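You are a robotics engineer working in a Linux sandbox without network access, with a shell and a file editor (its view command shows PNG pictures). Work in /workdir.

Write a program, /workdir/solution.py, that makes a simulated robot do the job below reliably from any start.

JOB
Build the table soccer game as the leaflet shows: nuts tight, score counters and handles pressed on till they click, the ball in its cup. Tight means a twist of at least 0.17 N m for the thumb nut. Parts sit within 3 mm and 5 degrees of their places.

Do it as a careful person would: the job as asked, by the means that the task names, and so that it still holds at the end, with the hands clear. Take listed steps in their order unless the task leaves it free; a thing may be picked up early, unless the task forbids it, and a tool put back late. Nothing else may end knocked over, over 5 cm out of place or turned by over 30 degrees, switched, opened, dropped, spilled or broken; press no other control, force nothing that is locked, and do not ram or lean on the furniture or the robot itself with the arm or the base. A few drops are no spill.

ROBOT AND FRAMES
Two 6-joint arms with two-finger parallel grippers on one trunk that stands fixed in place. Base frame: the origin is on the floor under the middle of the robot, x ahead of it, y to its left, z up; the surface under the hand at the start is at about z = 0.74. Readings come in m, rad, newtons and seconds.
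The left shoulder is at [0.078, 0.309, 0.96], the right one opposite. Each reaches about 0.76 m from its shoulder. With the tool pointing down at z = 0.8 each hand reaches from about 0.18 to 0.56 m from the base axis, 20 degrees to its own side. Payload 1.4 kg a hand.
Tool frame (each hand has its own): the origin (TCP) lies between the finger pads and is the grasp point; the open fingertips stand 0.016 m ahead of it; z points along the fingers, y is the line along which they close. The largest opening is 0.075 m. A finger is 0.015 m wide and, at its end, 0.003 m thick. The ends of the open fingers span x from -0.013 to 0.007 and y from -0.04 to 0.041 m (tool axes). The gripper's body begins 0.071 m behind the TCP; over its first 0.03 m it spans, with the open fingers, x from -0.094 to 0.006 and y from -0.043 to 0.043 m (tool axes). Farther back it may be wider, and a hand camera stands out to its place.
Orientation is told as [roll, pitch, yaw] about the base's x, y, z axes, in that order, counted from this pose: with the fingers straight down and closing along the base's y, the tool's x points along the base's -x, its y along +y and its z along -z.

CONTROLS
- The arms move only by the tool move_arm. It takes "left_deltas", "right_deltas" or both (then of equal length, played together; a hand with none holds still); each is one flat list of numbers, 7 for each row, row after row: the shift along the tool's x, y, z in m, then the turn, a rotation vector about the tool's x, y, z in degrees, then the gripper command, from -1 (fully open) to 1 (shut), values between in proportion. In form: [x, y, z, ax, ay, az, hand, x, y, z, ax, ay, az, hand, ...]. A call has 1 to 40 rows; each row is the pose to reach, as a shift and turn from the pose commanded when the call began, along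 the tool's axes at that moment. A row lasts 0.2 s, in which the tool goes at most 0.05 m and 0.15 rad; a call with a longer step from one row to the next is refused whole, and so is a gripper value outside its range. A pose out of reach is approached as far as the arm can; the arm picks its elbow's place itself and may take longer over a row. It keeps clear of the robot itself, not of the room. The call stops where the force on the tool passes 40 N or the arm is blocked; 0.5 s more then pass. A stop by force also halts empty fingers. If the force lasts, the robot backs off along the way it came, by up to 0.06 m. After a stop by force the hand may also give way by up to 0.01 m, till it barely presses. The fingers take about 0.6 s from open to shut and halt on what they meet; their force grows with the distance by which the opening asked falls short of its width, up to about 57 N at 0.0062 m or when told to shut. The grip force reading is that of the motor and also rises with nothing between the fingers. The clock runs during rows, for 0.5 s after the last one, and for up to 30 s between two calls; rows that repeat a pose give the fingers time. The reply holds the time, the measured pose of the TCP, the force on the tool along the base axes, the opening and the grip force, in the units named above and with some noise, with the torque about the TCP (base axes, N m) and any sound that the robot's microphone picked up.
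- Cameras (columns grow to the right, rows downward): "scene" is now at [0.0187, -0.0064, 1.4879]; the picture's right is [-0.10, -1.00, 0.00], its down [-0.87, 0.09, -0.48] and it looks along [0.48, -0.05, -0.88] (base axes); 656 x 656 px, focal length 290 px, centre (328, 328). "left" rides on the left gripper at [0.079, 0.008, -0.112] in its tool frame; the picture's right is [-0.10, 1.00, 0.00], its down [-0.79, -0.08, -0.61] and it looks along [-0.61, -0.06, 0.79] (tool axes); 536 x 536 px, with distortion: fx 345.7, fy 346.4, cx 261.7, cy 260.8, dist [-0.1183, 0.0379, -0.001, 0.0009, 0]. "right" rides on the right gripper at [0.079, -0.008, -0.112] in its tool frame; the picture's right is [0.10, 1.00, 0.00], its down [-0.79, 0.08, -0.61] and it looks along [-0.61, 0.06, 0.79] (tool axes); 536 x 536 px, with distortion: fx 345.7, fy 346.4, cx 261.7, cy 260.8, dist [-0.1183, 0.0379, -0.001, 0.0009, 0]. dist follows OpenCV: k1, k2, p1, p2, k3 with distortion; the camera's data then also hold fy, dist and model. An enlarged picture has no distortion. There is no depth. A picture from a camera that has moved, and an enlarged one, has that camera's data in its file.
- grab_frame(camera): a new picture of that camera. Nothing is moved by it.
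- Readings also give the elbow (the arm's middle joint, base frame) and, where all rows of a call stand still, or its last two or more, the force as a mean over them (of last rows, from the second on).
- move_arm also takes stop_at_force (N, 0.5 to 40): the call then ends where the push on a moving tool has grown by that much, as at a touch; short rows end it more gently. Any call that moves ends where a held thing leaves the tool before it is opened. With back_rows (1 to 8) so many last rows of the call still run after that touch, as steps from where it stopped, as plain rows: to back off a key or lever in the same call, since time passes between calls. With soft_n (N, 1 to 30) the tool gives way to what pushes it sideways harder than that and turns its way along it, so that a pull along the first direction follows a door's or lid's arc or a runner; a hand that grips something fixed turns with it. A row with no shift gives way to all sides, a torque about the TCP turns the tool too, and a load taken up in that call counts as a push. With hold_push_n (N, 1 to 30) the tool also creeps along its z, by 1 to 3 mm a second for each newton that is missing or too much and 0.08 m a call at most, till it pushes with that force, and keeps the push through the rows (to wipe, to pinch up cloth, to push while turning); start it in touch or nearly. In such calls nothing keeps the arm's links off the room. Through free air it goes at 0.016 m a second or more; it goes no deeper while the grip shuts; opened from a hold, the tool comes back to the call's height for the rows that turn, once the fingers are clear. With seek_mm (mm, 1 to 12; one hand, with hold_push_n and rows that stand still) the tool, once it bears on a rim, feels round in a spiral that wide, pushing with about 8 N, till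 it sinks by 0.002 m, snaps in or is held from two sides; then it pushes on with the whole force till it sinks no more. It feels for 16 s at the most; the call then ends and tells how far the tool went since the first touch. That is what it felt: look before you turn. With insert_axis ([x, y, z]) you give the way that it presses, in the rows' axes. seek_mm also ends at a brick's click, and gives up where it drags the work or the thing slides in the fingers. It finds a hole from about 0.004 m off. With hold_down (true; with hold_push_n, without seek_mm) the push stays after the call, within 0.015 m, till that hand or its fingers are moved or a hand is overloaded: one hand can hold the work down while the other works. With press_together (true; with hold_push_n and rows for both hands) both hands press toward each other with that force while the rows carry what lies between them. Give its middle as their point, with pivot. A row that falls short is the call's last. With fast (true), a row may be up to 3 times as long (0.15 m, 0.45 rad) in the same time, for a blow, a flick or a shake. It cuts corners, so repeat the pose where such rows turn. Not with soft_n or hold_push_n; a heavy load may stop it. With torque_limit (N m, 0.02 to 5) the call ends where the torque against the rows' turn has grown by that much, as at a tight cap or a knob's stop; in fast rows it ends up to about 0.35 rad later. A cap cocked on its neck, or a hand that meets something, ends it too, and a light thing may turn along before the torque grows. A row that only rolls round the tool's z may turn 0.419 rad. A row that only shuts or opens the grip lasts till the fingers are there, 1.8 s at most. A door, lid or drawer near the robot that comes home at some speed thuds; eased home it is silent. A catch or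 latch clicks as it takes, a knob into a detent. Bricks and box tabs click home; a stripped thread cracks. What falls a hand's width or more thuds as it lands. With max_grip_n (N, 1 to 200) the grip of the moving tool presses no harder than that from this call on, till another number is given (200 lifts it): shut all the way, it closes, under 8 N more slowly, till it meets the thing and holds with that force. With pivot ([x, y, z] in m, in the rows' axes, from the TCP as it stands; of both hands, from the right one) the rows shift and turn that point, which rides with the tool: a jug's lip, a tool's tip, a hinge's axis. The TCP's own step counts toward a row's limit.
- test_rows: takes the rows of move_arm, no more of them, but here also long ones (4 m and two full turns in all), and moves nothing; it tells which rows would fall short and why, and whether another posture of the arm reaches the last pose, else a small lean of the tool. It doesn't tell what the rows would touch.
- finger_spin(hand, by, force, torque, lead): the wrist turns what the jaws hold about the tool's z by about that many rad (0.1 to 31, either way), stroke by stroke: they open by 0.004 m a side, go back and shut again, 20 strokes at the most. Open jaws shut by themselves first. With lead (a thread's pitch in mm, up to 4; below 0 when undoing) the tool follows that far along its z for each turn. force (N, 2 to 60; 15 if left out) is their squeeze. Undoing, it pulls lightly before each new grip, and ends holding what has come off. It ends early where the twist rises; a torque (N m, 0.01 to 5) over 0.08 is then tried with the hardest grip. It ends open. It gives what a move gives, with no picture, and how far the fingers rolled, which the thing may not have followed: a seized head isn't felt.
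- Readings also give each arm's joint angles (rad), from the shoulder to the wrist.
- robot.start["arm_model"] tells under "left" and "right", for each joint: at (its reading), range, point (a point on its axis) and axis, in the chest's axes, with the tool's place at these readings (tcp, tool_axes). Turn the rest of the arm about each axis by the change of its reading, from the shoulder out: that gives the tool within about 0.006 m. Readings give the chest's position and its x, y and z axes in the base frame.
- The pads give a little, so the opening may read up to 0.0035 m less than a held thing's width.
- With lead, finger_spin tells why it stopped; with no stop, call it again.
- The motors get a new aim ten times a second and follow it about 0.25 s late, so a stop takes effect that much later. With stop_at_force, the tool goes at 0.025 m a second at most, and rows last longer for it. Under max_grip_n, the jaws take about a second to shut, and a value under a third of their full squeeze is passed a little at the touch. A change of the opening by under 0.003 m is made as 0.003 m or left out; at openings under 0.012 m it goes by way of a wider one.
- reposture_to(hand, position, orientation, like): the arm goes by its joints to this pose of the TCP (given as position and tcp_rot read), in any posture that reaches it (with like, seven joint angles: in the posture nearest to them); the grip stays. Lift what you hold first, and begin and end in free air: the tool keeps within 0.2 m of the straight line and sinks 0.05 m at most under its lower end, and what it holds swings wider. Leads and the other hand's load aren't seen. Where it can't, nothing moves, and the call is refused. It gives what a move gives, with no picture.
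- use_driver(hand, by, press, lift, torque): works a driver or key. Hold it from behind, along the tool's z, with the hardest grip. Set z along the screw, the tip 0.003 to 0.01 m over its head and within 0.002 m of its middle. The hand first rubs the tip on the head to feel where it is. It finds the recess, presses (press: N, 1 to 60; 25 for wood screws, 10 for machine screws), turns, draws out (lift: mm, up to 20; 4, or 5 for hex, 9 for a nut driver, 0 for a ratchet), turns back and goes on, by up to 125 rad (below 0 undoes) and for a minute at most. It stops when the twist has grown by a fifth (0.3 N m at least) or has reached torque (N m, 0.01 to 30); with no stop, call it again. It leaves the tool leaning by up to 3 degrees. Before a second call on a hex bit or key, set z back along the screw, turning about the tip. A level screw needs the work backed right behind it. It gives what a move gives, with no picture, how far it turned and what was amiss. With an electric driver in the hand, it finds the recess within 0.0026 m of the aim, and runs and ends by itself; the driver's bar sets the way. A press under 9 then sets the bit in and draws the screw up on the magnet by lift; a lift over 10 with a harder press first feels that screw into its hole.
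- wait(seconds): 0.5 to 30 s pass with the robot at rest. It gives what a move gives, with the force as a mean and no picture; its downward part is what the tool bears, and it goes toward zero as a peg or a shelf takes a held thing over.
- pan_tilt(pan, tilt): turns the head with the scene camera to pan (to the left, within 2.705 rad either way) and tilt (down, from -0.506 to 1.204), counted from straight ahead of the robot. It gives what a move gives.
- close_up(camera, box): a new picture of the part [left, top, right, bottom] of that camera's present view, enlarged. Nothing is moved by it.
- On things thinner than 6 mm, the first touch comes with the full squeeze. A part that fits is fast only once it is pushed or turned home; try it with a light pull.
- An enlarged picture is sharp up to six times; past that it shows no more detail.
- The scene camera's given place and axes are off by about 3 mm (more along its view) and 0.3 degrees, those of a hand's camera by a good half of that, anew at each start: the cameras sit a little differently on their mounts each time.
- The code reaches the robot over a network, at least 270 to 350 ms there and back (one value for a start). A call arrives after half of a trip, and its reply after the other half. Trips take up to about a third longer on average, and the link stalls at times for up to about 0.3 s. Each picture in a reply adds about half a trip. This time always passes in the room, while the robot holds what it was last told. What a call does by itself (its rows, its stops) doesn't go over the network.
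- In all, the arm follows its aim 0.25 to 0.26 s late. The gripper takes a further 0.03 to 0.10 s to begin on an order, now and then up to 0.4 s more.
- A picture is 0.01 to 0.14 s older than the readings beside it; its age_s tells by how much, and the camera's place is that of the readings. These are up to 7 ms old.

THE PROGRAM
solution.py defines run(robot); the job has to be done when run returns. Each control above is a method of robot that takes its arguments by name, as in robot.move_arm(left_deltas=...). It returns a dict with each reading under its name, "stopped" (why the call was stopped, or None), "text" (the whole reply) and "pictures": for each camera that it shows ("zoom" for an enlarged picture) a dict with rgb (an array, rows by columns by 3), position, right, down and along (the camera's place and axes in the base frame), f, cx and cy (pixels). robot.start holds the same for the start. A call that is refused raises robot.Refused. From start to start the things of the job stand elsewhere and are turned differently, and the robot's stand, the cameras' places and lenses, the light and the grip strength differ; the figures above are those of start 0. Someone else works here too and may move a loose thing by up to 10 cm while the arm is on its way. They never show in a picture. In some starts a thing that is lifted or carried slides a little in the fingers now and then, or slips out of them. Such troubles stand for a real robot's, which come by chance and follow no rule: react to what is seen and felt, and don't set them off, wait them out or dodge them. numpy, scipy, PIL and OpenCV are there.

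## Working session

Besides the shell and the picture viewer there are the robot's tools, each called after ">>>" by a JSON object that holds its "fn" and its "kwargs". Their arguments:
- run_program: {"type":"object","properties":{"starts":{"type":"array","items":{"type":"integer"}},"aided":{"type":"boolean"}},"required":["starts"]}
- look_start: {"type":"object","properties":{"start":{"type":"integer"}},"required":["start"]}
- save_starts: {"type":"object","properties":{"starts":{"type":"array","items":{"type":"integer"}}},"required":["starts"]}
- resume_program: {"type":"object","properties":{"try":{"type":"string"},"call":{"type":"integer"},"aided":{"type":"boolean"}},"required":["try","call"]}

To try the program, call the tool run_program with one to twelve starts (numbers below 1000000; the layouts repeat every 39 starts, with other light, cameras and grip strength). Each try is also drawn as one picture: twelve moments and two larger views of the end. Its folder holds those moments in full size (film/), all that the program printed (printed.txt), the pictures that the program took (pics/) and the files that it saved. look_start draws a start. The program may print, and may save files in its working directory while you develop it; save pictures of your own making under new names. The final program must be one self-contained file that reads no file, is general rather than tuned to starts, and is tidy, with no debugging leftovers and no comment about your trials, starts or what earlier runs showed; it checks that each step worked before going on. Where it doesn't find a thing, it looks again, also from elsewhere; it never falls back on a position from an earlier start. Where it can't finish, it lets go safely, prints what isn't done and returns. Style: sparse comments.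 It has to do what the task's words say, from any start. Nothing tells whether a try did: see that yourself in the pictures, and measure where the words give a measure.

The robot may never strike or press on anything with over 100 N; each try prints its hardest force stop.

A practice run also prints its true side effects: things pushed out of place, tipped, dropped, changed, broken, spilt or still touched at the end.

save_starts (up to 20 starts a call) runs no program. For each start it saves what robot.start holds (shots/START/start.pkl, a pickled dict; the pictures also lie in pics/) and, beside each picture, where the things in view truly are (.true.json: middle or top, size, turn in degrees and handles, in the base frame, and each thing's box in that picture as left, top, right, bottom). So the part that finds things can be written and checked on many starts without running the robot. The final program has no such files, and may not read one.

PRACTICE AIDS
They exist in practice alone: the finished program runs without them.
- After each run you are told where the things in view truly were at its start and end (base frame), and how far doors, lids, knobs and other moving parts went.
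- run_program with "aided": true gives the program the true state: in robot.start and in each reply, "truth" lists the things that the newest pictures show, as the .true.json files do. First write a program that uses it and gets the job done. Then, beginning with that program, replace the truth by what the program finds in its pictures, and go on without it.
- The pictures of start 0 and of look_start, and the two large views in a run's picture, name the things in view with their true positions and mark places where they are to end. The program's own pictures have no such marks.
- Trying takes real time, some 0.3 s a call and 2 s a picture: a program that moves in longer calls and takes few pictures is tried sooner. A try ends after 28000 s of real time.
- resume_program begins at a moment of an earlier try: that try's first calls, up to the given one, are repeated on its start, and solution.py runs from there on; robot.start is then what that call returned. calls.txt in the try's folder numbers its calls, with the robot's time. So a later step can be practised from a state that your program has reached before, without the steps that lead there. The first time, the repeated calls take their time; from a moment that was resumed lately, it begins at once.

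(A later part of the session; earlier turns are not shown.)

```bash
cd /workdir; ls; wc -l src/*; cat src/k_job.py
```

```text
__pycache__
dev
pics
runs
shots
solution.py
src
start0
    71 src/a_base.py
    66 src/a_kin.py
    87 src/b_solid.py
    78 src/c_parts.py
    72 src/c_tints.py
   139 src/c_types.py
   216 src/d_fit.py
   335 src/e_arm.py
    80 src/f_calib.py
    84 src/g_find.py
   321 src/h_scene.py
   203 src/i_plan.py
   375 src/j_hands.py
   420 src/k_job.py
  2547 total

# ---------------------------------------------------------------- the job

class Seat:
    """A part's place in the case, and how far (mm and degrees) the part may be off it.

    The part slides in along the way by the depth; it has entered from the catch on, and may be let go the spare
    short of its place or at one of the offsets. The hand leans no more than the lean there.
    """

    def __init__(self, name, kind, place, yaw, travel, leeway, way=-Z, lean=35, offsets=()):
        self.name, self.kind, self.way, self.lean = name, kind, way, lean
        (self.depth, self.catch, self.spare), self.leeway = np.array(travel) * MM, np.array(leeway, float)
        self.local = frame(np.array(place) * MM + Z * FEET * MM, turn(Z * rad(yaw)))
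        offsets = [np.eye(4), *offsets]
        self.ends = np.array([self.local @ D @ S for D in offsets for S in kind.twins])
        self.costs = np.repeat([norm(D[:3, 3]) / 0.003 + norm(rotvec(D[:3, :3])) for D in offsets], len(kind.twins))
        self.standoff = self.depth + (0.037 if kind in (HANDLE, BALL) else 0.01)
        self.thing, self.done, self.shunned = None, False, []

    def fitting(self, arms, T):
        """The ends with the case at a pose, and what it costs to lean, come up to them and press with each grip."""
        ends, way = T @ self.ends, T[:3, :3] @ self.way
        W = np.tile(ends[:, None] @ self.kind.grasps, (1, len(arms), 1, 1))
        costs = self.costs[:, None] + np.where(tilt_of(W) > self.lean, np.inf, (tilt_of(W) / 35) ** 2)
        costs += efforts(arms, self.kind, frame(-way * self.standoff) @ ends)
        for end, grip in np.argwhere(np.isfinite(costs) & (self.kind in COUNTERS)):
            costs[end, grip] += max(32 - arms[grip // len(self.kind.grasps)].strength(W[end, grip], way), 0) / 8
        return ends, costs

    def strain(self, T):
        """How badly the case stands for this seat at each of these poses."""
        P, (x, y), yaw = T[:, :3] @ self.local[:, 3], T[:, :2, 3].T, np.arctan2(T[:, 1, 0], T[:, 0, 0])
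        skew, ahead = wrap(2 * yaw) / 2, T[:, 0, 0] > 0
        aslant = {side: skew - np.arctan2(*(P - base).T[1::-1]) for side, base in BASE.items()}
        if self.kind is HANDLE:
            cost = ((P[:, 0] - 0.375) / 0.115) ** 6 + ((y + 0.04) / 0.04) ** 2 + (skew / rad(3.5) + 0.2) ** 2
        elif self.kind is BALL:
            cost = ((x - np.where(ahead, 0.46, 0.35)) / 0.02) ** 2 + ((y + np.where(ahead, 0.03, 0.24)) / 0.04) ** 2 + (skew / rad(10) - 1.2) ** 2
        elif self.kind in RODS:
            cost = stretch(T[:, :3, 3], "left", 0.6) + stretch(P, "right", 0.53) + (aslant["right"] / rad(22)) ** 4
        else:
            far, gain = {RAIL: (0.55, 0), NUT: (0.5, 0), GOAL: (0.5, 0.06)}.get(self.kind, (0.5, 0.02))
            cost = np.minimum(*(stretch(P, side, far + gain * np.minimum(aslant[side] ** 2 / 0.25, 1)) for side in BASE))
            cost += np.exp((0.262 - P[:, 0]) / 0.005) * (self.kind in COUNTERS)
        return cost + sum(4 * np.exp(-np.sum((T - S)[:, :2, 3] ** 2, 1) / 0.02 ** 2 - (wrap(yaw - yaw_of(S)) / 0.15) ** 2) for S in self.shunned)


def stretch(P, side, far):
    """How awkward it is for an arm to work at these points."""
    r = norm(P[:, :2] - BASE[side][:2], axis=1)
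    return np.exp((r - far) / 0.008) + np.exp((0.19 - r) / 0.01) + np.exp((0.246 - P[:, 0]) / 0.005)


def slot(kind, x, yaw):
    """A rod's place; one picked up lying on its side goes in with its men's feet toward the middle."""
    rolled = frame(R=turn(Y * np.pi / 2 * np.sign(x) * np.cos(rad(yaw))))
    return Seat(kind.name, kind, (x, 0, 50), yaw, (7, 4.5, 2.6), (2.5, 15, 2.5, 2, 60, 2), lean=46, offsets=[rolled])


def handle_seat(rod):
    """The handle's place with the rod pushed to its stop."""
    x, outward = rod.local[0, 3] / MM, round(rod.local[1, 1])
    seat = Seat(f"handle of the {rod.name}", HANDLE, (x, 146 * outward, 50), 90 - 90 * outward, (20.5, 4, 2), (3, 6, 3, 5, 60, 5), -Y * outward, 10)
    seat.rod = rod
    return seat


def between(A, B, t):
    return frame(A[:3, 3] + t * (B[:3, 3] - A[:3, 3]), A[:3, :3] @ turn(t * rotvec(A[:3, :3].T @ B[:3, :3])))


class Job(Hands):
    def __init__(self, robot):
        super().__init__(robot)
        goals = [Seat("goal", GOAL, (x, 0, 30), yaw, (44, 3.5, 1.5), (3, 2.5, 2.5, 4, 4, 4)) for x, yaw in ((-154.3, 180), (154.3, 0))]
        reds, blues = [slot(RODS[2], -100, 0), slot(RODS[3], 34, 0)], [slot(RODS[0], -34, 180), slot(RODS[1], 100, 180)]
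        rails = [Seat("side rail", RAIL, (0, y, 60), 0, (24, 4, 1.5), (2.5, 2.5, 2.5, 5, 1, 1)) for y in (89, -89)]
        nuts = [Seat("thumb nut", NUT, (x, y, 78), 0, (6, 2.8, 2.6), (2.5, 2.5, 4, 8, 8, 360)) for x in (-132, 132) for y in (89, -89)]
        counters = [Seat(kind.name, kind, (x, 0, 55.5), 0, (7, 2.5, 3.5), (2.5, 2.5, 2.5, 3, 5, 3), lean=16) for kind, x in zip(COUNTERS, (-144, 144))]
        cup = Seat("ball", BALL, (*CUP, 43.5), 0, (0, -1.5, 3), (3, 3, 4, 360, 360, 360), lean=50, offsets=[frame(Z * h * MM) for h in (4, 8, 12, 16)])
        self.steps = [goals, reds, blues, rails, nuts, counters, [handle_seat(rod) for rod in reds + blues], [cup]]

    def seats(self):
        return [seat for step in self.steps for seat in step]

    def loose_parts(self, kind=None):
        seated = [seat.thing for seat in self.seats()]
        return [t for t in self.things if t not in seated and t.kind in (*LOOSE, *RODS) and kind in (None, t.kind)]

    def build(self):
        self.survey()
        checkpoint(self, True)
        for step in self.steps:
            self.work_through(step)

    def work_through(self, step):
        """Fills a step's seats: of two slots the farther first, else the one that is handiest as the case stands."""
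        def urgency(seat):
            if seat.kind in RODS:
                return -put(self.case.pose, seat.local[:3, 3])[0]
            return seat.strain(self.case.pose[None])[0]

        while not all(seat.done for seat in step):
            self.complete(min((seat for seat in step if not seat.done), key=urgency))

    def complete(self, seat):
        for attempt in range(9):
            try:
                if attempt:
                    self.regroup()
                if attempt in (3, 5, 7):
                    seat.shunned.append(self.case.pose)
                self.bring_case(seat)
                if seat.thing is None:
                    if seat.kind in (*RODS, HANDLE) and attempt < 3:
                        self.clear(distance_from(footprint([(seat.kind.body, self.case.pose @ seat.local)])) < 0.01)
                    self.mount(seat)
                if seat.kind is NUT:
                    self.screw(seat)
                if seat.kind is HANDLE:
                    self.clamp(seat)
                    self.centre(seat)
                seat.done = True
                log("DONE", seat.name)
                checkpoint(self)
                return
            except Trouble as trouble:
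                log("TROUBLE", trouble)
                print(f"{seat.name}: {trouble}")
        raise Trouble(f"the {seat.name} could not be fitted")

    # ------------------------------------------------------------ moving the case

    def barred(self, T):
        """The cells that must be free for the case, with all that is on it, to be dragged to a pose and used there."""
        swept = footprint([(CASE.body, between(self.case.pose, T, t)) for t in np.linspace(0, 1, 9)])
        riders = [(seat.kind.body, T @ inv(self.case.pose) @ seat.thing.pose) for seat in self.seats() if seat.thing]
        return (distance_from(swept | footprint(riders)) < 0.01) | (distance_from(footprint([(CASE.body, T)])) < 0.02)

    def in_the_way(self, barred):
        return [t for t in self.loose_parts() if t.base is None and t.kind is not RING and barred[cells(put(t.pose, t.body.p))].any()]

    def shoving(self, T):
        """For each of these poses, how hard the case would crowd the ring or the rack on its way there."""
        start, costs = self.case.pose, 0
        spots = [(t.pose[:3, 3], 0.028) for t in self.things if t.kind is RING] + [(p, 0.1) for p in self.rack.box()[::2]]
        share = np.linspace(0, 1, 9)[:, None]
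        spin = np.exp(-1j * (yaw_of(start) + share * wrap(np.arctan2(T[:, 1, 0], T[:, 0, 0]) - yaw_of(start))))
        for point, margin in spots:
            p = spin * ((point - start[:3, 3] - share[..., None] * (T - start)[:, :3, 3]) @ [1, 1j, 0])
            clear = np.maximum(np.abs(p.real) - 0.176, np.abs(p.imag) - 0.095)
            costs += (np.maximum(np.minimum(margin, clear[0]) - clear.min(0), 0) / 0.003) ** 2
        return costs

    def choose_stand(self, seat):
        """Where the case should stand for a seat, and if it can for later ones: on the table, with little to clear away."""
        start, inland = self.case.pose, distance_from(~self.table)
        T = np.array([flat(0, 0, yaw + np.pi * (start[0, 0] < 0)) for yaw in rad(range(-42, 43, 3))])
        places = GROUND[84:184:2, 152:320:4].reshape(-1, 1, 3)
        T = np.tile(T, (len(places), 1, 1, 1))
        T[..., :3, 3] = places
        footing = np.min([inland[cells(T @ np.r_[foot * MM, 1])] for foot in box(-130, 130, -75, 75, 0, 0)[0]], 0)
        T, footing = T[footing > 0.003], footing[footing > 0.003]
        costs = seat.strain(T) + sum(np.minimum(other.strain(T) / 1.5, 1) ** 2 for other in self.seats() if not other.done and other is not seat)
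        costs += self.shoving(T) + np.exp((0.007 - footing) / 0.003) + 0.5 * ~self.table[cells(T @ seat.local[:, 3])]
        costs += 2 * norm((T - start)[:, :2, 3], axis=1) + 0.6 * norm((T - start)[:, :2, 0], axis=1)
        best = np.inf, start
        order = np.argsort(costs)
        for i in np.r_[order[:100], order[100:1000:5], order[1000:10000:30]]:
            if costs[i] < best[0]:
                clearing = sum({RAIL: 1.5, BALL: 1.2}.get(t.kind, 0.7) + 10 * t.stuck for t in self.in_the_way(self.barred(T[i])))
                best = min(best, (costs[i] + clearing, T[i]), key=lambda offer: offer[0])
        log("stand", seat.name, round(best[0], 1), best[1][:2, 3] * 1000, round(np.degrees(yaw_of(best[1]))), seat.strain(np.array([start, best[1]])))
        return best[1]

    def bring_case(self, seat):
        case = self.case
        if seat.strain(case.pose[None])[0] < 1.5:
            return
        stand, rise = self.choose_stand(seat), MM
        for _ in range(5):
            off, (now, then) = gap(stand, case.pose), seat.strain(np.array([case.pose, stand]))
            if now < then + 1 or norm(off[:2]) + 0.15 * abs(off[5]) < 0.005:
                return
            self.clear(self.barred(stand) | CRAMPED)
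            if self.in_the_way(self.barred(stand)):
                raise Trouble("the way for the case could not be cleared")
            riders = [seat.thing for seat in self.seats()]
            hop = route(self.arms, self.room(case), case, (stand[None], [0]), there=self.room(case, *riders))
            if hop is None:
                raise Trouble("the case cannot be gripped")
            if self.take(case, hop):
                start, off = case.pose, gap(case.pose, stand)
                steps = int(norm(off[:2]) / 0.015 + abs(off[5]) / 0.06) + 1
                poses = [shifted(between(start, stand, t / steps), Z * (rise if t < steps else MM)) @ inv(case.local)
                         for t in range(1, steps + 1)]
                if not self.haul(hop.arm, poses, 3 * unit((poses[0] - hop.arm.pose)[:3, 3])):
                    rise = 0.009
                case.move(CASE.settled(case.pose))
                self.let_go(hop.arm, hop.openings[1])
            self.find_case()
            log("case off", mmd(gap(stand, case.pose)))

    def removal(self, thing, barred=False):
        """A carry that takes a thing to a free spot, if there is one."""
        placed, _, costs = free_spots(thing.kind, self.taken(thing) | barred)
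        return route(self.arms, self.room(thing), thing, (placed, costs + 4 * norm(placed[:, :3, 3] - BASE["right"], axis=1)))

    def clear(self, barred):
        """Takes the loose parts off these cells, as far as it can."""
        for _ in range(30):
            in_way = self.in_the_way(barred)
            if not in_way:
                return
            for thing in in_way:
                hop = self.removal(thing, barred)
                if hop:
                    if self.take(thing, hop):
                        self.lay(thing, hop.pose, hop.openings[1])
                    break
            else:
                if not any(self.fetch(thing) for thing in in_way):
                    break
        for thing in in_way:
            thing.stuck = True

    # ------------------------------------------------------------ putting parts in their places

    def stopovers(self, thing):
        """Where a thing may be set down on its way: a rod in the empty slots, the rest on the table."""
        if thing.kind not in RODS:
            return [], free_spots(thing.kind, self.taken(thing))
        used = [t.local[0, 3] / MM for t in self.things if t.kind in RODS and t.base is self.case and t is not thing]
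        slots = [slot(thing.kind, x, yaw) for x in SLOTS for yaw in (0, 180) if all(abs(x - u) > 10 for u in used)]
        slots, placed, costs = zip(*((seat, *end) for seat in slots for end in zip(*seat.fitting(self.arms, self.case.pose))))
        return slots, (np.array(placed), self.case.pose @ np.array([seat.local for seat in slots]), np.array(costs) + 1)

    def mount(self, seat):
        """Brings a part of the right kind to its seat, in as many carries as it takes."""
        for _ in range(16):
            parts = [thing for thing in self.loose_parts(seat.kind) if thing.doubts < 5]
            parts, offers = parts or [self.hunt(seat.kind, self.case.pose[:3, 3])], []
            for thing in parts:
                slots, stops = self.stopovers(thing)
                hop = route(self.arms, self.room(thing), thing, seat.fitting(self.arms, CASE.settled(self.case.pose)), stops)
                if hop:
                    offers.append((hop, thing, slots))
            if not offers:
                if not any(not self.removal(thing) and self.fetch(thing) for thing in parts if thing.kind not in RODS or not thing.base):
                    seat.shunned.append(self.case.pose)
                    raise Trouble("it cannot be brought to its place")
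                continue
            hop, thing, slots = min(offers, key=lambda offer: offer[0].cost + offer[1].doubts)
            if thing.doubts == 3 and thing.base is None and self.fetch(thing):
                continue
            if not thing.faced:
                self.face(thing)
            elif not self.take(thing, hop):
                continue
            elif hop.stop < 0:
                if self.insert(thing, seat, hop):
                    seat.thing = thing
                    return
            elif slots:
                self.insert(thing, slots[hop.stop], hop)
            else:
                self.lay(thing, hop.pose, hop.openings[1])
        raise Trouble("it does not stay in its place")

    def insert(self, thing, seat, hop):
        """Puts the thing in the hand into a seat and lets go. True if it then shows there."""
        arm, way = hop.arm, self.case.pose[:3, :3] @ seat.way
        local = min(seat.ends, key=lambda local: norm(gap(self.case.pose @ local, hop.pose)))
        before = shifted(self.case.pose @ local @ inv(thing.local), -way * (seat.standoff + 0.002))
        self.travel(arm, arm.lifted(before, 0))
        home = self.enter(thing, seat, local) and self.slide(thing, seat, local)
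        if home and seat.kind in COUNTERS:
            home = thing.fast = self.press({arm: way}, min(arm.strength(arm.pose, way), 36))
        if not home and arm.holding():
            self.misses.append(hop.pose @ hop.grasp)
            thing.faced, thing.doubts = seat.kind not in (GOAL, HANDLE), 1
            arm.glide(arm.lifted(before, 0), 0.3)
            raise Trouble("it did not go in")
        thing.move(thing.pose, self.case)
        self.let_go(arm, hop.openings[1])
        if self.seated(thing, seat, self.sight(arm, thing)) or thing.fast or self.inspect(thing, seat):
            return thing.fast or seat.kind not in COUNTERS
        if not self.locate(thing):
            self.recover(thing)
        return False

    def seated(self, thing, seat, views):
        """Measures a part that should lie in a seat, and tells whether it does."""
        local = min((seat.local @ S for S in seat.kind.twins), key=lambda local: norm(gap(self.case.pose @ local, thing.pose)))
        spread = np.minimum(seat.leeway, 12) * 0.6
        found, *wider = (self.measure(thing, views[::-1], loose(k * spread[:3], k * spread[3:]), self.case.pose @ local) for k in (1, 3))
        found = max(found, *wider, key=lambda fit: fit.score + 0.06 * (fit is found))
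        thing.move(found.pose, self.case)
        off = gap(local, thing.local)
        log("seated", seat.name, mmd(off), round(found.score, 2))
        return found.score > 0.45 and np.all(np.abs(np.r_[off[:3] / MM, np.degrees(off[3:])]) < seat.leeway)

    def inspect(self, thing, seat):
        """Looks at a seat from above."""
        arm = self.overlook(put(self.case.pose, seat.local[:3, 3]), 0.27)[0].arm
        return self.seated(thing, seat, self.sight(arm, thing))

    # ------------------------------------------------------------ nuts and handles

    def screw(self, seat):
        """Turns a nut down stroke by stroke, till the wrist lags by the twist that it meets or the hardest grip slips."""
        nut, home = seat.thing, shifted(seat.local, -Z * 0.006)
        arm, poses = stroke(self.arms, self.room(nut), put(self.case.pose, home[:3, 3]))
        if arm is None:
            raise Trouble("it cannot be turned")
        log("stroke", arm.side, len(poses) * 6, tilt_of(poses[0]).round())
        height, lags, bias, slips = (nut.local - home)[2, 3], [0.6], np.zeros(3), 0
        arm.opening = 0.042
        self.travel(arm, arm.lifted(frame(nut.pose[:3, 3]) @ poses[0], 0.025))
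        for count in range(40):
            W = frame(put(self.case.pose, home[:3, 3] + Z * np.clip(height, 0, 0.006))) @ poses
            if count:
                back = np.array([arm.reading_for(shifted(T, Z * 0.007)) for T in W])
                arm.follow(arm.paced([arm.q, *back[norm(back - arm.q, axis=1).argmin()::-1]], 2.4), rest=0, fast=True)
            for _ in range(3):
                arm.peck(shifted(W[0], -bias), -Z)
                miss = (arm.pose - W[0])[:3, 3]
                bias += 0.7 * np.clip(miss, -0.004, 0.004)
                if norm(miss) < 0.0018:
                    break
            twist, slipped = arm.twist([arm.reading_for(T) for T in W], -2 * Z * (height > 0.0035), lags)
            found = self.measure(nut, self.sight(arm, nut)[::-1], loose([1, 1, 2], [1, 1, 0]), self.case.pose @ shifted(home, Z * height))
            nut.move(found.pose, self.case)
            height = (nut.local - home)[2, 3]
            log("  stroke", count, "miss", miss * 1000, "twist %.2f slipped %d height %.1f score %.2f" % (twist, slipped, height * 1000, found.score))
            if found.score < 0.4 and slipped:
                seat.thing = None
                raise Trouble("it came off")
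            slips += (slipped or twist > 0.17) and height < 0.003
            if twist > TIGHT and height < 0.003 or slips > 5:
                return
        raise Trouble("it does not get tight")

    def clamp(self, seat):
        """Squeezes a handle onto its rod between the shut fingers of both hands."""
        if seat.thing.fast:
            return
        rod, x, outward = seat.rod.thing, seat.local[0, 3], -seat.way[1]
        rod.move(self.case.pose @ shifted(seat.rod.local, seat.way * 0.012), self.case)
        faces = [((x, -0.098 * outward, 0.0645), -seat.way, -0.12), (put(seat.thing.local, Y * 0.031), seat.way, 0.02)]
        loads, limit = {}, 38
        for point, way, slope in faces:
            way = self.case.pose[:3, :3] @ way
            arm = self.left if way[1] < 0 else self.right
            T, force = poke(arm, self.room(), put(self.case.pose, point), way)
            if T is None:
                raise Trouble("it cannot be pressed")
            local, bias = inv(self.case.pose) @ T, np.zeros(3)
            arm.opening = 0
            self.travel(arm, shifted(T, -0.02 * way), alone=not loads)
            self.sight(arm, seat.thing)
            for _ in range(5):
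                T = shifted(self.case.pose @ local, -0.003 * way)
                arm.peck(shifted(T, -bias), way)
                miss = (arm.pose - T)[:3, 3]
                bias += 0.8 * miss
                log("  poke", arm.side, round(force), miss * 1000)
                if norm(miss) < 0.002:
                    break
            loads[arm], limit = unit(way + Z * slope), min(limit, force)
        seat.thing.fast = self.press(loads, limit)
        for arm, way in loads.items():
            arm.glide(shifted(arm.pose, -0.015 * way), 0.4, rest=0)
            self.let_go(arm, 0)
        self.find_case()
        if not seat.thing.fast:
            raise Trouble("it did not click")

    def centre(self, seat):
        """Draws a rod back to the middle by its handle, which also shows that the handle holds."""
        handle, rod = seat.thing, seat.rod.thing
        for _ in range(5):
            handle.move(rod.pose @ frame(Y * 0.1575), rod)
            if abs(rod.local[1, 3]) < 0.0025:
                return
            shift = -rod.local[1, 3] * self.case.pose[:3, 1]
            hop = route(self.arms, self.room(handle), handle, (shifted(handle.pose, shift)[None], [0]))
            if hop and self.take(handle, hop):
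                self.haul(hop.arm, [shifted(hop.arm.pose, shift * share) for share in (0.6, 1)], unit(shift))
                handle.move(handle.pose, self.case)
                self.let_go(hop.arm, hop.openings[1])
            self.inspect(rod, seat.rod)

    def finish(self):
        """Sets down what the hands hold, and takes them out of the way."""
        for arm in sorted(self.arms, key=lambda arm: self.load(arm) is None):
            try:
                if self.load(arm) and arm.holding():
                    self.put_down(self.load(arm))
            except Trouble:
                arm.glide(shifted(arm.pose, Z * (TABLE - self.load(arm).box()[:, 2].min())), 0.3, stop_at_force=8)
            if self.load(arm):
                self.things.remove(self.load(arm))
            try:
                self.let_go(arm, arm.opening or OPEN)
                self.park(arm)
            except Trouble as trouble:
                print(f"The {arm.side} arm could not be parked: {trouble}")


def run(robot):
    job = Job(robot)
    try:
        job.build()
    except Trouble as trouble:
        print(f"Stopped, as {trouble}.")
    job.finish()
    missing = [seat.name for seat in job.seats() if not seat.done]
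    print("Not done: " + ", ".join(missing) if missing else "The game is built.")
```

```bash
cd /workdir; cat src/j_hands.py
```

```text
# ---------------------------------------------------------------- handling things

def hollow(kind, view, T, end, others):
    """Whether the goal's side or the handle's end that faces the camera is the open one; None if that is unclear."""
    if kind is GOAL:
        P = np.array([(15 * end, y, z) for y in range(-16, 17, 2) for z in range(-18, -3)]) * MM
    else:
        P = np.array([(x / 2, 31 * end, z / 2) for x in range(-12, 13) for z in range(-12, 13)]) * MM
    if view.shows(put(T, P), others).mean() < 0.9:
        return None
    colours = view.sample(view.pixels(put(T, P)))
    if kind is GOAL:
        rg, gb, light = ratios(colours)
        return np.median(rg + gb) > 0.2 * np.percentile(light, 90) / np.percentile(light, 20)
    grey = cv2.GaussianBlur(colours.mean(-1).reshape(25, 25), (0, 0), 1.5).ravel() + 1
    darkest = grey[norm(P[:, ::2], axis=1) < 0.004].min() / np.median(grey)
    return None if 0.62 < darkest < 0.82 else darkest < 0.82


class Hands(Scene):
    """Finding, taking, carrying and setting down."""

    def taken(self, *but):
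        return footprint(self.bodies(*but)) | ~self.table | (self.heights > 0)

    def measure(self, thing, views, spread, T=None):
        """Fits a thing's pose. Its apparent size, which blur and shadows falsify, counts for little."""
        T = thing.pose if T is None else T
        ray = T[:3, :3].T @ (T[:3, 3] - views[0].pose[:3, 3]) * 0.35 * MM / thing.kind.radius
        wide = spread + np.pad(np.outer(ray, ray), (0, 3))
        others = self.bodies(thing)
        found = fit(views, thing.body, T, wide, others, thing.kind.tint, 0.4)
        likeness, found.shown = views[0].likeness(thing.kind, found.pose, others)
        in_shade = thing.kind in RODS and thing.base in self.arms
        found.score = np.sqrt(found.edges * max(likeness, 0.6 * in_shade))
        found.pose = nudge(T, spread @ np.linalg.solve(wide, gap(T, found.pose)))
        log("  fit", thing.kind.name, mmd(gap(T, found.pose)), round(found.score, 2), '=', round(found.edges, 2), round(likeness, 2), round(found.count))
        return found

    def check(self, thing, views):
        """Whether a thing at rest shows about where it should; its pose is then corrected."""
        racked = thing.kind in RODS and thing.base is not None and thing.pose[2, 2] > 0.7
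        for mm in (2.5, 8):
            spread = resting(thing.pose, mm, mm * (thing.kind.yaws > 1) * min(0.04 / thing.kind.radius, 1), 1.2)
            found = self.measure(thing, views, spread + racked * loose(0, [0, 2 * mm, 0]))
            if found.score > max(0.58 - 0.08 * thing.doubts, 0.42):
                roll = gap(thing.pose, found.pose)[4] * racked
                thing.move(nudge(found.pose, [0, 0, 0, 0, -roll, 0]), thing.base)
                if found.score > 0.8:
                    thing.doubts = min(thing.doubts, 2)
                return True
        self.ghosts.append((thing.kind, thing.pose[:3, 3]))
        return False

    def hunt(self, kind, around):
        """Searches ever farther from a point for a thing of this kind that is not yet known."""
        def belief(offer):
            return offer[0] * 0.4 ** sum(k is kind and norm(offer[1].pose[:3, 3] - place) < 0.015 for k, place in self.ghosts)

        views = []
        for radius, least in ((0.04, 0.25), (0.12, 0.2), (0.28, 0.17), (1.5, 0.12), (1.5, 0.02)):
            wanted = (norm(CELLS - around[:2], axis=2) < radius + kind.radius) & (distance_from(self.table) < 0.02) & (REACH < 0.8)
            bases = [(base, floors) for base, floors in ((self.case, (0.015, 0.025, 0.06, 0.07)), (self.rack, (0.01, 0.05)))
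                     if (wanted & footprint([(base.body, base.pose)])).any()]
            for rank, arm in enumerate(self.nearest(around)):
                new = list(self.sweep(arm, wanted, 10, views, 0.25 if radius + kind.radius < 0.1 else 0.31))
                views += new
                if not views or rank and not new:
                    continue
                offers = [offer for base, floors in [(None, (0.0,)), *bases] for offer in self.candidates(
                    Chart(views, self.bodies(), base), kind, 4 if base else 12, ~wanted | (self.heights > 0), floors=floors)]
                for offer in sorted(offers, key=belief, reverse=True)[:6]:
                    thing = offer[1]
                    log("  offer", kind.name, thing.pose[:3, 3] * 1000, round(np.degrees(yaw_of(thing.pose))), round(offer[0], 2), round(belief(offer), 2), bool(thing.base))
                    if belief(offer) > least and norm(thing.pose[:2, 3] - around[:2]) < radius + 0.015:
                        self.things.append(thing)
                        if thing.base is None and belief(offer) > 0.3 or self.locate(thing):
                            log("found", kind.name, thing.pose[:3, 3] * 1000, round(np.degrees(yaw_of(thing.pose))), round(offer[0], 2))
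                            return thing
                        self.things.remove(thing)
                        self.ghosts += [(kind, thing.pose[:3, 3])] * 2
        raise Trouble(f"a {kind.name} was not found")

    def locate(self, thing):
        """Measures from two sides a thing that may lie at any height and slant. False if it does not show."""
        views = self.overlook(thing.pose[:3, 3], 0.24, 2)
        found = self.measure(thing, views, resting(thing.pose, 6, 4 * (thing.kind.yaws > 1), *(8, 8) * bool(thing.base)))
        if found.score > 0.5:
            thing.move(found.pose, thing.base)
        return found.score > 0.5 and not thing.buried()

    def recover(self, thing):
        """Forgets a thing that is not where it was thought to be, and finds it again."""
        if thing is not self.case and not thing.fast:
            self.things.remove(thing)
            self.hunt(thing.kind, thing.pose[:3, 3]).doubts = thing.doubts + 1

    def find_case(self):
        case = self.case
        for distance in (0.3, 0.4, 0.45):
            views = self.overlook(case.pose[:3, 3], distance)
            best = self.measure(case, views, resting(case.pose, 8, 4))
            if best.score < 0.72:
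                best = max(best, find_landmark(views[0], CASE), key=lambda found: found.score)
            if best.score > 0.55:
                return case.move(CASE.settled(best.pose))
        raise Trouble("the case was not found")

    def face(self, thing):
        """Looks from the side to learn which way round a goal or a handle lies."""
        axis, middle, room = int(thing.kind is HANDLE), thing.pose[:3, 3], self.room()
        if abs(thing.pose[2, axis]) > 0.7:
            thing.faced = True
            return
        yaws = np.degrees(np.arctan2(*thing.pose[1::-1, axis])) + np.array([0, -20, 20, -40, 40])
        offers = [(arm, T) for distance in (0.22, 0.3) for arm in self.nearest(middle)
                  for T in arm.viewpoints(middle, distance, (45, 55), np.r_[yaws, yaws + 180])]
        offers = ((arm, T) for arm, T in offers if room.around(hand_at(75), T) > 0.015 and self.headroom(T, hand_at(75).corners) > -0.07)
        for arm, T in itertools.islice(offers, 0, 30, 5):
            arm.opening = OPEN
            self.travel(arm, T)
            view = self.look(arm, thing.box(0.015))
            if not self.check(thing, [view]):
                break
            end = np.sign(put(inv(thing.pose), view.pose[:3, 3])[axis])
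            opened = hollow(thing.kind, view, thing.pose, end, self.bodies(thing))
            log("  face", thing.kind.name, end, opened)
            if opened is not None:
                thing.move(thing.pose @ frame(R=HALF["z"]) if opened == (end > 0) else thing.pose, thing.base)
                thing.faced = True
                return
        self.recover(thing)

    def approach(self, arm, thing, W):
        """Takes the open hand over a pose at a thing. False if the thing does not show there; it is then searched for."""
        arm.opening, room = OPEN, self.room()
        poses = [arm.lifted(W, rise) for rise in (0.06, 0.08, 0.1)]
        self.travel(arm, next((T for T in poses if room.around(hand_at(75), T) > 0.006), poses[-1]))
        if self.check(thing, [self.look(arm, thing.box(0.02))]):
            return True
        self.misses.append(W)
        self.recover(thing)
        return False

    def take(self, thing, hop):
        """Grips a thing. False if it lay elsewhere than thought, so that the grip has to be chosen anew."""
        arm, planned = hop.arm, thing.pose
        if not self.approach(arm, thing, planned @ hop.grasp):
            return False
        if norm(thing.box() - put(planned, put(inv(thing.pose), thing.box())), axis=1).max() > 0.008:
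            return False
        arm.grip(hop.openings[0])
        play, rise = (arm.opening - hop.width) / 2, put(thing.pose, thing.body.corners)[:, 2].max() + 0.003
        rise = max(rise - put(thing.pose @ hop.grasp, hand_at(75).corners)[:, 2].min(), 0.008)
        arm.follow(arm.paced(arm.shaft(shifted(thing.pose @ hop.grasp, Z * (rise + 0.009)), arm.pose)[::-1], 0.7), rest=0)
        bias = np.zeros(3)
        for _ in range(6):
            W = shifted(thing.pose @ hop.grasp, Z * rise)
            arm.peck(shifted(W, -bias), -Z)
            bias += 0.8 * (arm.pose - W)[:3, 3]
            self.check(thing, [self.look(arm, thing.box(0.01))])
            miss = gap(shifted(thing.pose @ hop.grasp, Z * rise), arm.pose)
            log("  hover", mmd(miss))
            if abs(miss[1]) < max(play - 0.002, 0.0008) and norm(miss[[0, 2]]) < 0.004:
                break
        W = thing.pose @ hop.grasp
        arm.peck(shifted(W, Z * rise - bias), -Z, rise)
        log("  at grasp", mmd(gap(W, arm.pose)))
        if 0.0012 < -gap(W, arm.pose)[2] < 0.006:
            arm.ramp(arm.aim + arm.reading_for(W) - arm.q)
            log("  at grasp again", mmd(gap(W, arm.pose)))
        if arm.pose[2, 3] - W[2, 3] < 0.004:
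            arm.shut(max_grip_n=thing.kind.squeeze)
            log("  width", arm.width * 1000, hop.width * 1000, mmd(gap(W, arm.pose)))
            if hop.width - 0.005 < arm.width < hop.width + 0.0035:
                slid = gap(np.eye(4), inv(arm.pose) @ W) * [1, 0, 1, 0, 1, 0]
                thing.move(arm.pose @ nudge(np.eye(4), slid) @ inv(hop.grasp), arm)
                thing.gripped, thing.rested, thing.doubts = thing.local, planned, 0
                return True
        thing.doubts += 1
        self.misses.append(W)
        self.let_go(arm, hop.openings[0])
        if thing.base is None:
            self.recover(thing)
        return False

    def let_go(self, arm, opening):
        arm.relax()
        arm.grip(opening)
        arm.glide(arm.lifted(arm.pose, 0.035), 0.4, rest=0)

    def feel(self, thing, views):
        """Measures how a thing sits in the hand."""
        arm = thing.base
        pinch = inv(thing.gripped) @ frame(PAD)
        J = np.kron(np.eye(2), pinch[:3, :3])
        J[:3, 3:] = np.cross(np.eye(3), pinch[:3, 3]) @ pinch[:3, :3]
        near, far = (J @ loose([mm, 1, mm], [0.7, degrees, 1]) @ J.T for mm, degrees in ((1.5, 1.5), (5, 6)))
        found = self.measure(thing, views, near, arm.pose @ thing.gripped)
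        if found.score < 0.7:
            slipped = self.measure(thing, views, far)
            if slipped.score > found.score + 0.06:
                found, thing.gripped = slipped, inv(arm.pose) @ slipped.pose
        if found.score > 0.45:
            thing.move(found.pose, arm)

    def lay(self, thing, pose, opening):
        arm = thing.base
        self.travel(arm, arm.lifted(pose @ inv(thing.local), 0.02))
        if arm.width < 0.002:
            raise Trouble(f"the {thing.kind.name} was dropped")
        self.feel(thing, [self.look(arm, thing.box(0.005))])
        arm.glide(shifted(pose @ inv(thing.local), -Z * 0.003), 0.25, free=False)
        log("  laid", mmd(gap(pose, thing.pose)))
        thing.move(thing.kind.settled(thing.pose))
        thing.faced &= thing.kind is not GOAL or thing.pose[2, :3] @ thing.rested[2, :3] > 0.7
        self.let_go(arm, opening)

    def put_down(self, thing):
        """Lays the thing in a hand on a free spot nearby, as low as the fingers allow."""
        arm, room = thing.base, self.room(thing)
        placed, _, costs = free_spots(thing.kind, self.taken(thing))
        rises = np.maximum(-underside(placed @ inv(thing.local), arm.hand), 0)
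        placed[:, 2, 3] += rises
        W = placed @ inv(thing.local)
        costs = costs + tilt_of(W) / 20 + 3 * norm((W - arm.pose)[:, :3, 3], axis=1) + 300 * rises
        for i in np.argsort(costs):
            if arm.handy(W[i], 0.05):
                opening = widest(room, W[i], arm.width)[0]
                if opening:
                    return self.lay(thing, placed[i], opening)
        raise Trouble(f"there is no room for the {thing.kind.name}")

    def regroup(self):
        """Frees the hands after a mishap, and looks for what may have moved."""
        for arm in self.arms:
            if self.load(arm) is None and self.headroom(arm.pose, arm.hand.corners) < -0.01:
                self.let_go(arm, arm.opening)
        for arm in self.arms:
            thing = self.load(arm)
            if thing and arm.holding():
                self.put_down(thing)
            elif thing:
                self.recover(thing)
        for thing in self.things:
            thing.doubts = min(thing.doubts, 3)
        self.find_case()

    def haul(self, arm, poses, force):
        """Drags what the hand grips, and adds what the load holds back to the commands. False if it sticks."""
        arm.ramp(arm.aim + arm.effort(arm.q, force))
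        for step, T in enumerate(poses + poses[-1:] * 5):
            moved = arm.ramp(arm.reading_for(T) + arm.aim - arm.q, 3)
            miss = norm((arm.pose - T)[:2, 3]) if moved else np.inf
            if miss > 0.028 or step > len(poses) and miss < 0.004:
                break
        arm.relax()
        return miss < 0.008

    def fetch(self, thing):
        """Drags a thing that no hand can grip where it lies, or finds that it lies elsewhere. False if neither."""
        fixed = footprint([(t.body, t.pose) for t in self.things if t.kind in (CASE, RACK, RING)]) | (distance_from(self.table) > 0.02)
        plan = thing.kind is not BALL and not thing.base and tow(self.arms, self.room(thing), thing, fixed, self.taken(thing))
        if not plan:
            shows = self.check(thing, self.overlook(thing.pose[:3, 3], 0.24, 2))
            if not shows:
                self.recover(thing)
            return not shows
        (arm, W, shift), planned = plan, thing.pose
        log("tow", thing.kind.name, arm.side, W[:3, 3] * 1000, tilt_of(W).round(), shift * 1000)
        if not self.approach(arm, thing, W):
            return True
        self.misses.append(W)
        W = shifted(W, (thing.pose - planned)[:3, 3])
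        arm.grip(0)
        aims = arm.bear(arm.line(W, shifted(W, shift), 0.2), 2 * unit(shift) - 5 * Z)
        if arm.follow(arm.paced(arm.shaft(shifted(W, -Z * MM), arm.pose)[::-1], 0.2), free=False) and arm.ramp(aims[0], 6):
            arm.send(aims + aims[-1:])
            thing.move(shifted(thing.pose, (arm.pose - W)[:3, 3] * [1, 1, 0]))
        log("  towed", mmd(gap(shifted(W, shift), arm.pose)))
        self.let_go(arm, 0)
        self.recover(thing)
        return True

    # ------------------------------------------------------------ fitting parts into the case

    def sight(self, arm, thing):
        """Measures the case, and a thing in the hand, in the same pictures."""
        views = [self.look(arm), self.look(arm, thing.box(0.02))]
        for mm in (1.5, 8):
            found = self.measure(self.case, views, loose(mm, [0.4, 0.4, mm / 3]))
            if found.score > 0.72:
                self.case.move(found.pose)
                break
        if found.score < 0.4 and found.shown > 0.25 or found.edges < 0.5 and found.count > 25:
            raise Trouble("the case is not where it was")
        if thing.base is arm and arm.width > 0.002:
            self.feel(thing, views[::-1])
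        return views

    def enter(self, thing, seat, local):
        """Lines the thing in the hand up with a seat, and pecks at it till it has found its way in."""
        def peck(aside, depth):
            W = shifted(self.case.pose @ local, aside) @ inv(thing.local)
            arm.peck(frame(W[:3, 3] - bias[0], turn(-bias[1]) @ W[:3, :3]), way, depth)
            miss, twist = (arm.pose - W)[:3, 3], rotvec(arm.pose[:3, :3] @ W[:3, :3].T)
            bias[:] += 0.3 * np.array([miss - way * (miss @ way), way * (twist @ way)]) if depth else 0.7 * np.array([miss, twist])
            self.sight(arm, thing)
            off = (thing.pose - self.case.pose @ local)[:3, 3]
            log("  peck", round(depth * 1000), "sunk", round((off @ way + seat.depth) * 1000, 1), "track", miss * 1000, "off", mmd(gap(self.case.pose @ local, thing.pose)))
            return off @ way + seat.depth, norm((off - way * (off @ way)) @ (self.case.pose @ seat.local)[:3, :3] / seat.leeway[:3] / MM)

        def hopeless():
            return arm.width < 0.002 or arm.slack(self.case.pose @ local @ inv(thing.local)) < 0

        arm, bias, way = thing.base, np.zeros((2, 3)), self.case.pose[:3, :3] @ seat.way
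        self.sight(arm, thing)
        for _ in range(3):
            if hopeless() or peck(-way * (seat.depth + 0.003), 0)[1] < 0.8:
                break
        for attempt in range(14):
            if hopeless():
                return False
            aside = MM * np.sqrt(max(attempt - 2, 0)) * 0.9 * turn(way * 2.4 * attempt) @ self.case.pose[:3, 0]
            sunk, astray = peck(aside - way * seat.depth, seat.catch + 0.004)
            if sunk > seat.catch and astray < (2 if seat.depth else 0.8):
                return True
        return False

    def slide(self, thing, seat, local):
        """Slides the thing in the hand on to its place, and shakes it where it sticks. False if it stays stuck."""
        arm, bias, way = thing.base, np.zeros(3), self.case.pose[:3, :3] @ seat.way
        for attempt in range(6):
            miss = (thing.pose - self.case.pose @ local)[:3, 3]
            log("  slide", round(-miss @ way * 1000, 1), mmd(gap(self.case.pose @ local, thing.pose)))
            home = -miss @ way < seat.spare + 0.0003 * (attempt - 1)
            if home or attempt == 5 or arm.width < 0.002:
                return home
            bias += 0.7 * (miss - way * (miss @ way)) * (attempt > 0)
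            W = self.case.pose @ local @ inv(thing.local)
            back = np.clip(seat.depth + miss @ way - seat.catch, 0, 0.005)
            eased = [shifted(W, way * (miss @ way - back) - bias)] * (attempt > 1)
            poses = [arm.pose, *eased, shifted(W, -bias)]
            aims = arm.leading([q for A, B in zip(poses, poses[1:]) for q in arm.line(A, B, 0.12)])
            push = arm.effort(arm.q, way * (attempt + 1) * (0.7 - 0.6 * way[2]))
            shake = [RUN_UP * 0.3 * attempt * np.array([1, 0, 0, 0, 1, 1]) * s for s in (1, 1, -1, -1, 1, 1, -1, -1, 0) if attempt > 1]
            arm.send(aims + [aims[-1] + push + s for s in shake + [0, 0]])
            if (W - arm.pose)[:3, 3] @ way > seat.spare:
                self.sight(arm, thing)

    def press(self, loads, limit):
        """Pushes ever harder with each arm along its way, up to a limit. True once something clicks."""
        starts, first, ways = {arm: arm.pose for arm in loads}, next(iter(loads)), np.array(list(loads.values()))
        clicks, leads = first.clicks, {arm: np.clip(arm.aim - arm.q, -1.2 * RUN_UP, 1.2 * RUN_UP) for arm in loads}
        for force in np.r_[1, 2, 4, np.arange(6, limit, 3), limit, limit]:
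            moved = np.array([(arm.strained - starts[arm])[:3, 3] for arm in loads])
            along = np.sum(moved * ways, 1, keepdims=True)
            astray = moved - ways * along
            if first.clicks > clicks or norm(astray, axis=1).max() > 0.01 or np.abs(along).max() > 0.03:
                break
            postures = {arm: arm.reading_for(shifted(starts[arm], shift)) for arm, shift in zip(loads, ways * along.mean() - astray)}
            aims = {arm: q + leads[arm] + arm.effort(q, loads[arm] * force) for arm, q in postures.items()}
            rows = 2 + int(max(np.abs(aim - arm.aim).max() for arm, aim in aims.items()) / 0.03)
            if not drive({arm: [*np.linspace(arm.aim, aim, rows + 1)[1:], aim] for arm, aim in aims.items()}):
                break
            log("  press", round(force, 1), [((arm.strained - starts[arm])[:3, 3] * 1000, arm.reply[arm.side + "_contact_force"]) for arm in loads])
        else:
            if first.clicks == clicks and limit < 30:
                drive({arm: [arm.aim] * 15 for arm in loads}, hold_push_n=30, press_together=len(loads) > 1)
                log("  held", [((arm.strained - starts[arm])[:3, 3] * 1000, arm.reply[arm.side + "_contact_force"]) for arm in loads], first.reply["text"][:300])
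                for arm in loads:
                    arm.anchor()
        drive({arm: list(np.linspace(arm.aim, arm.q, 7)[1:]) for arm in loads})
        return first.clicks > clicks
```

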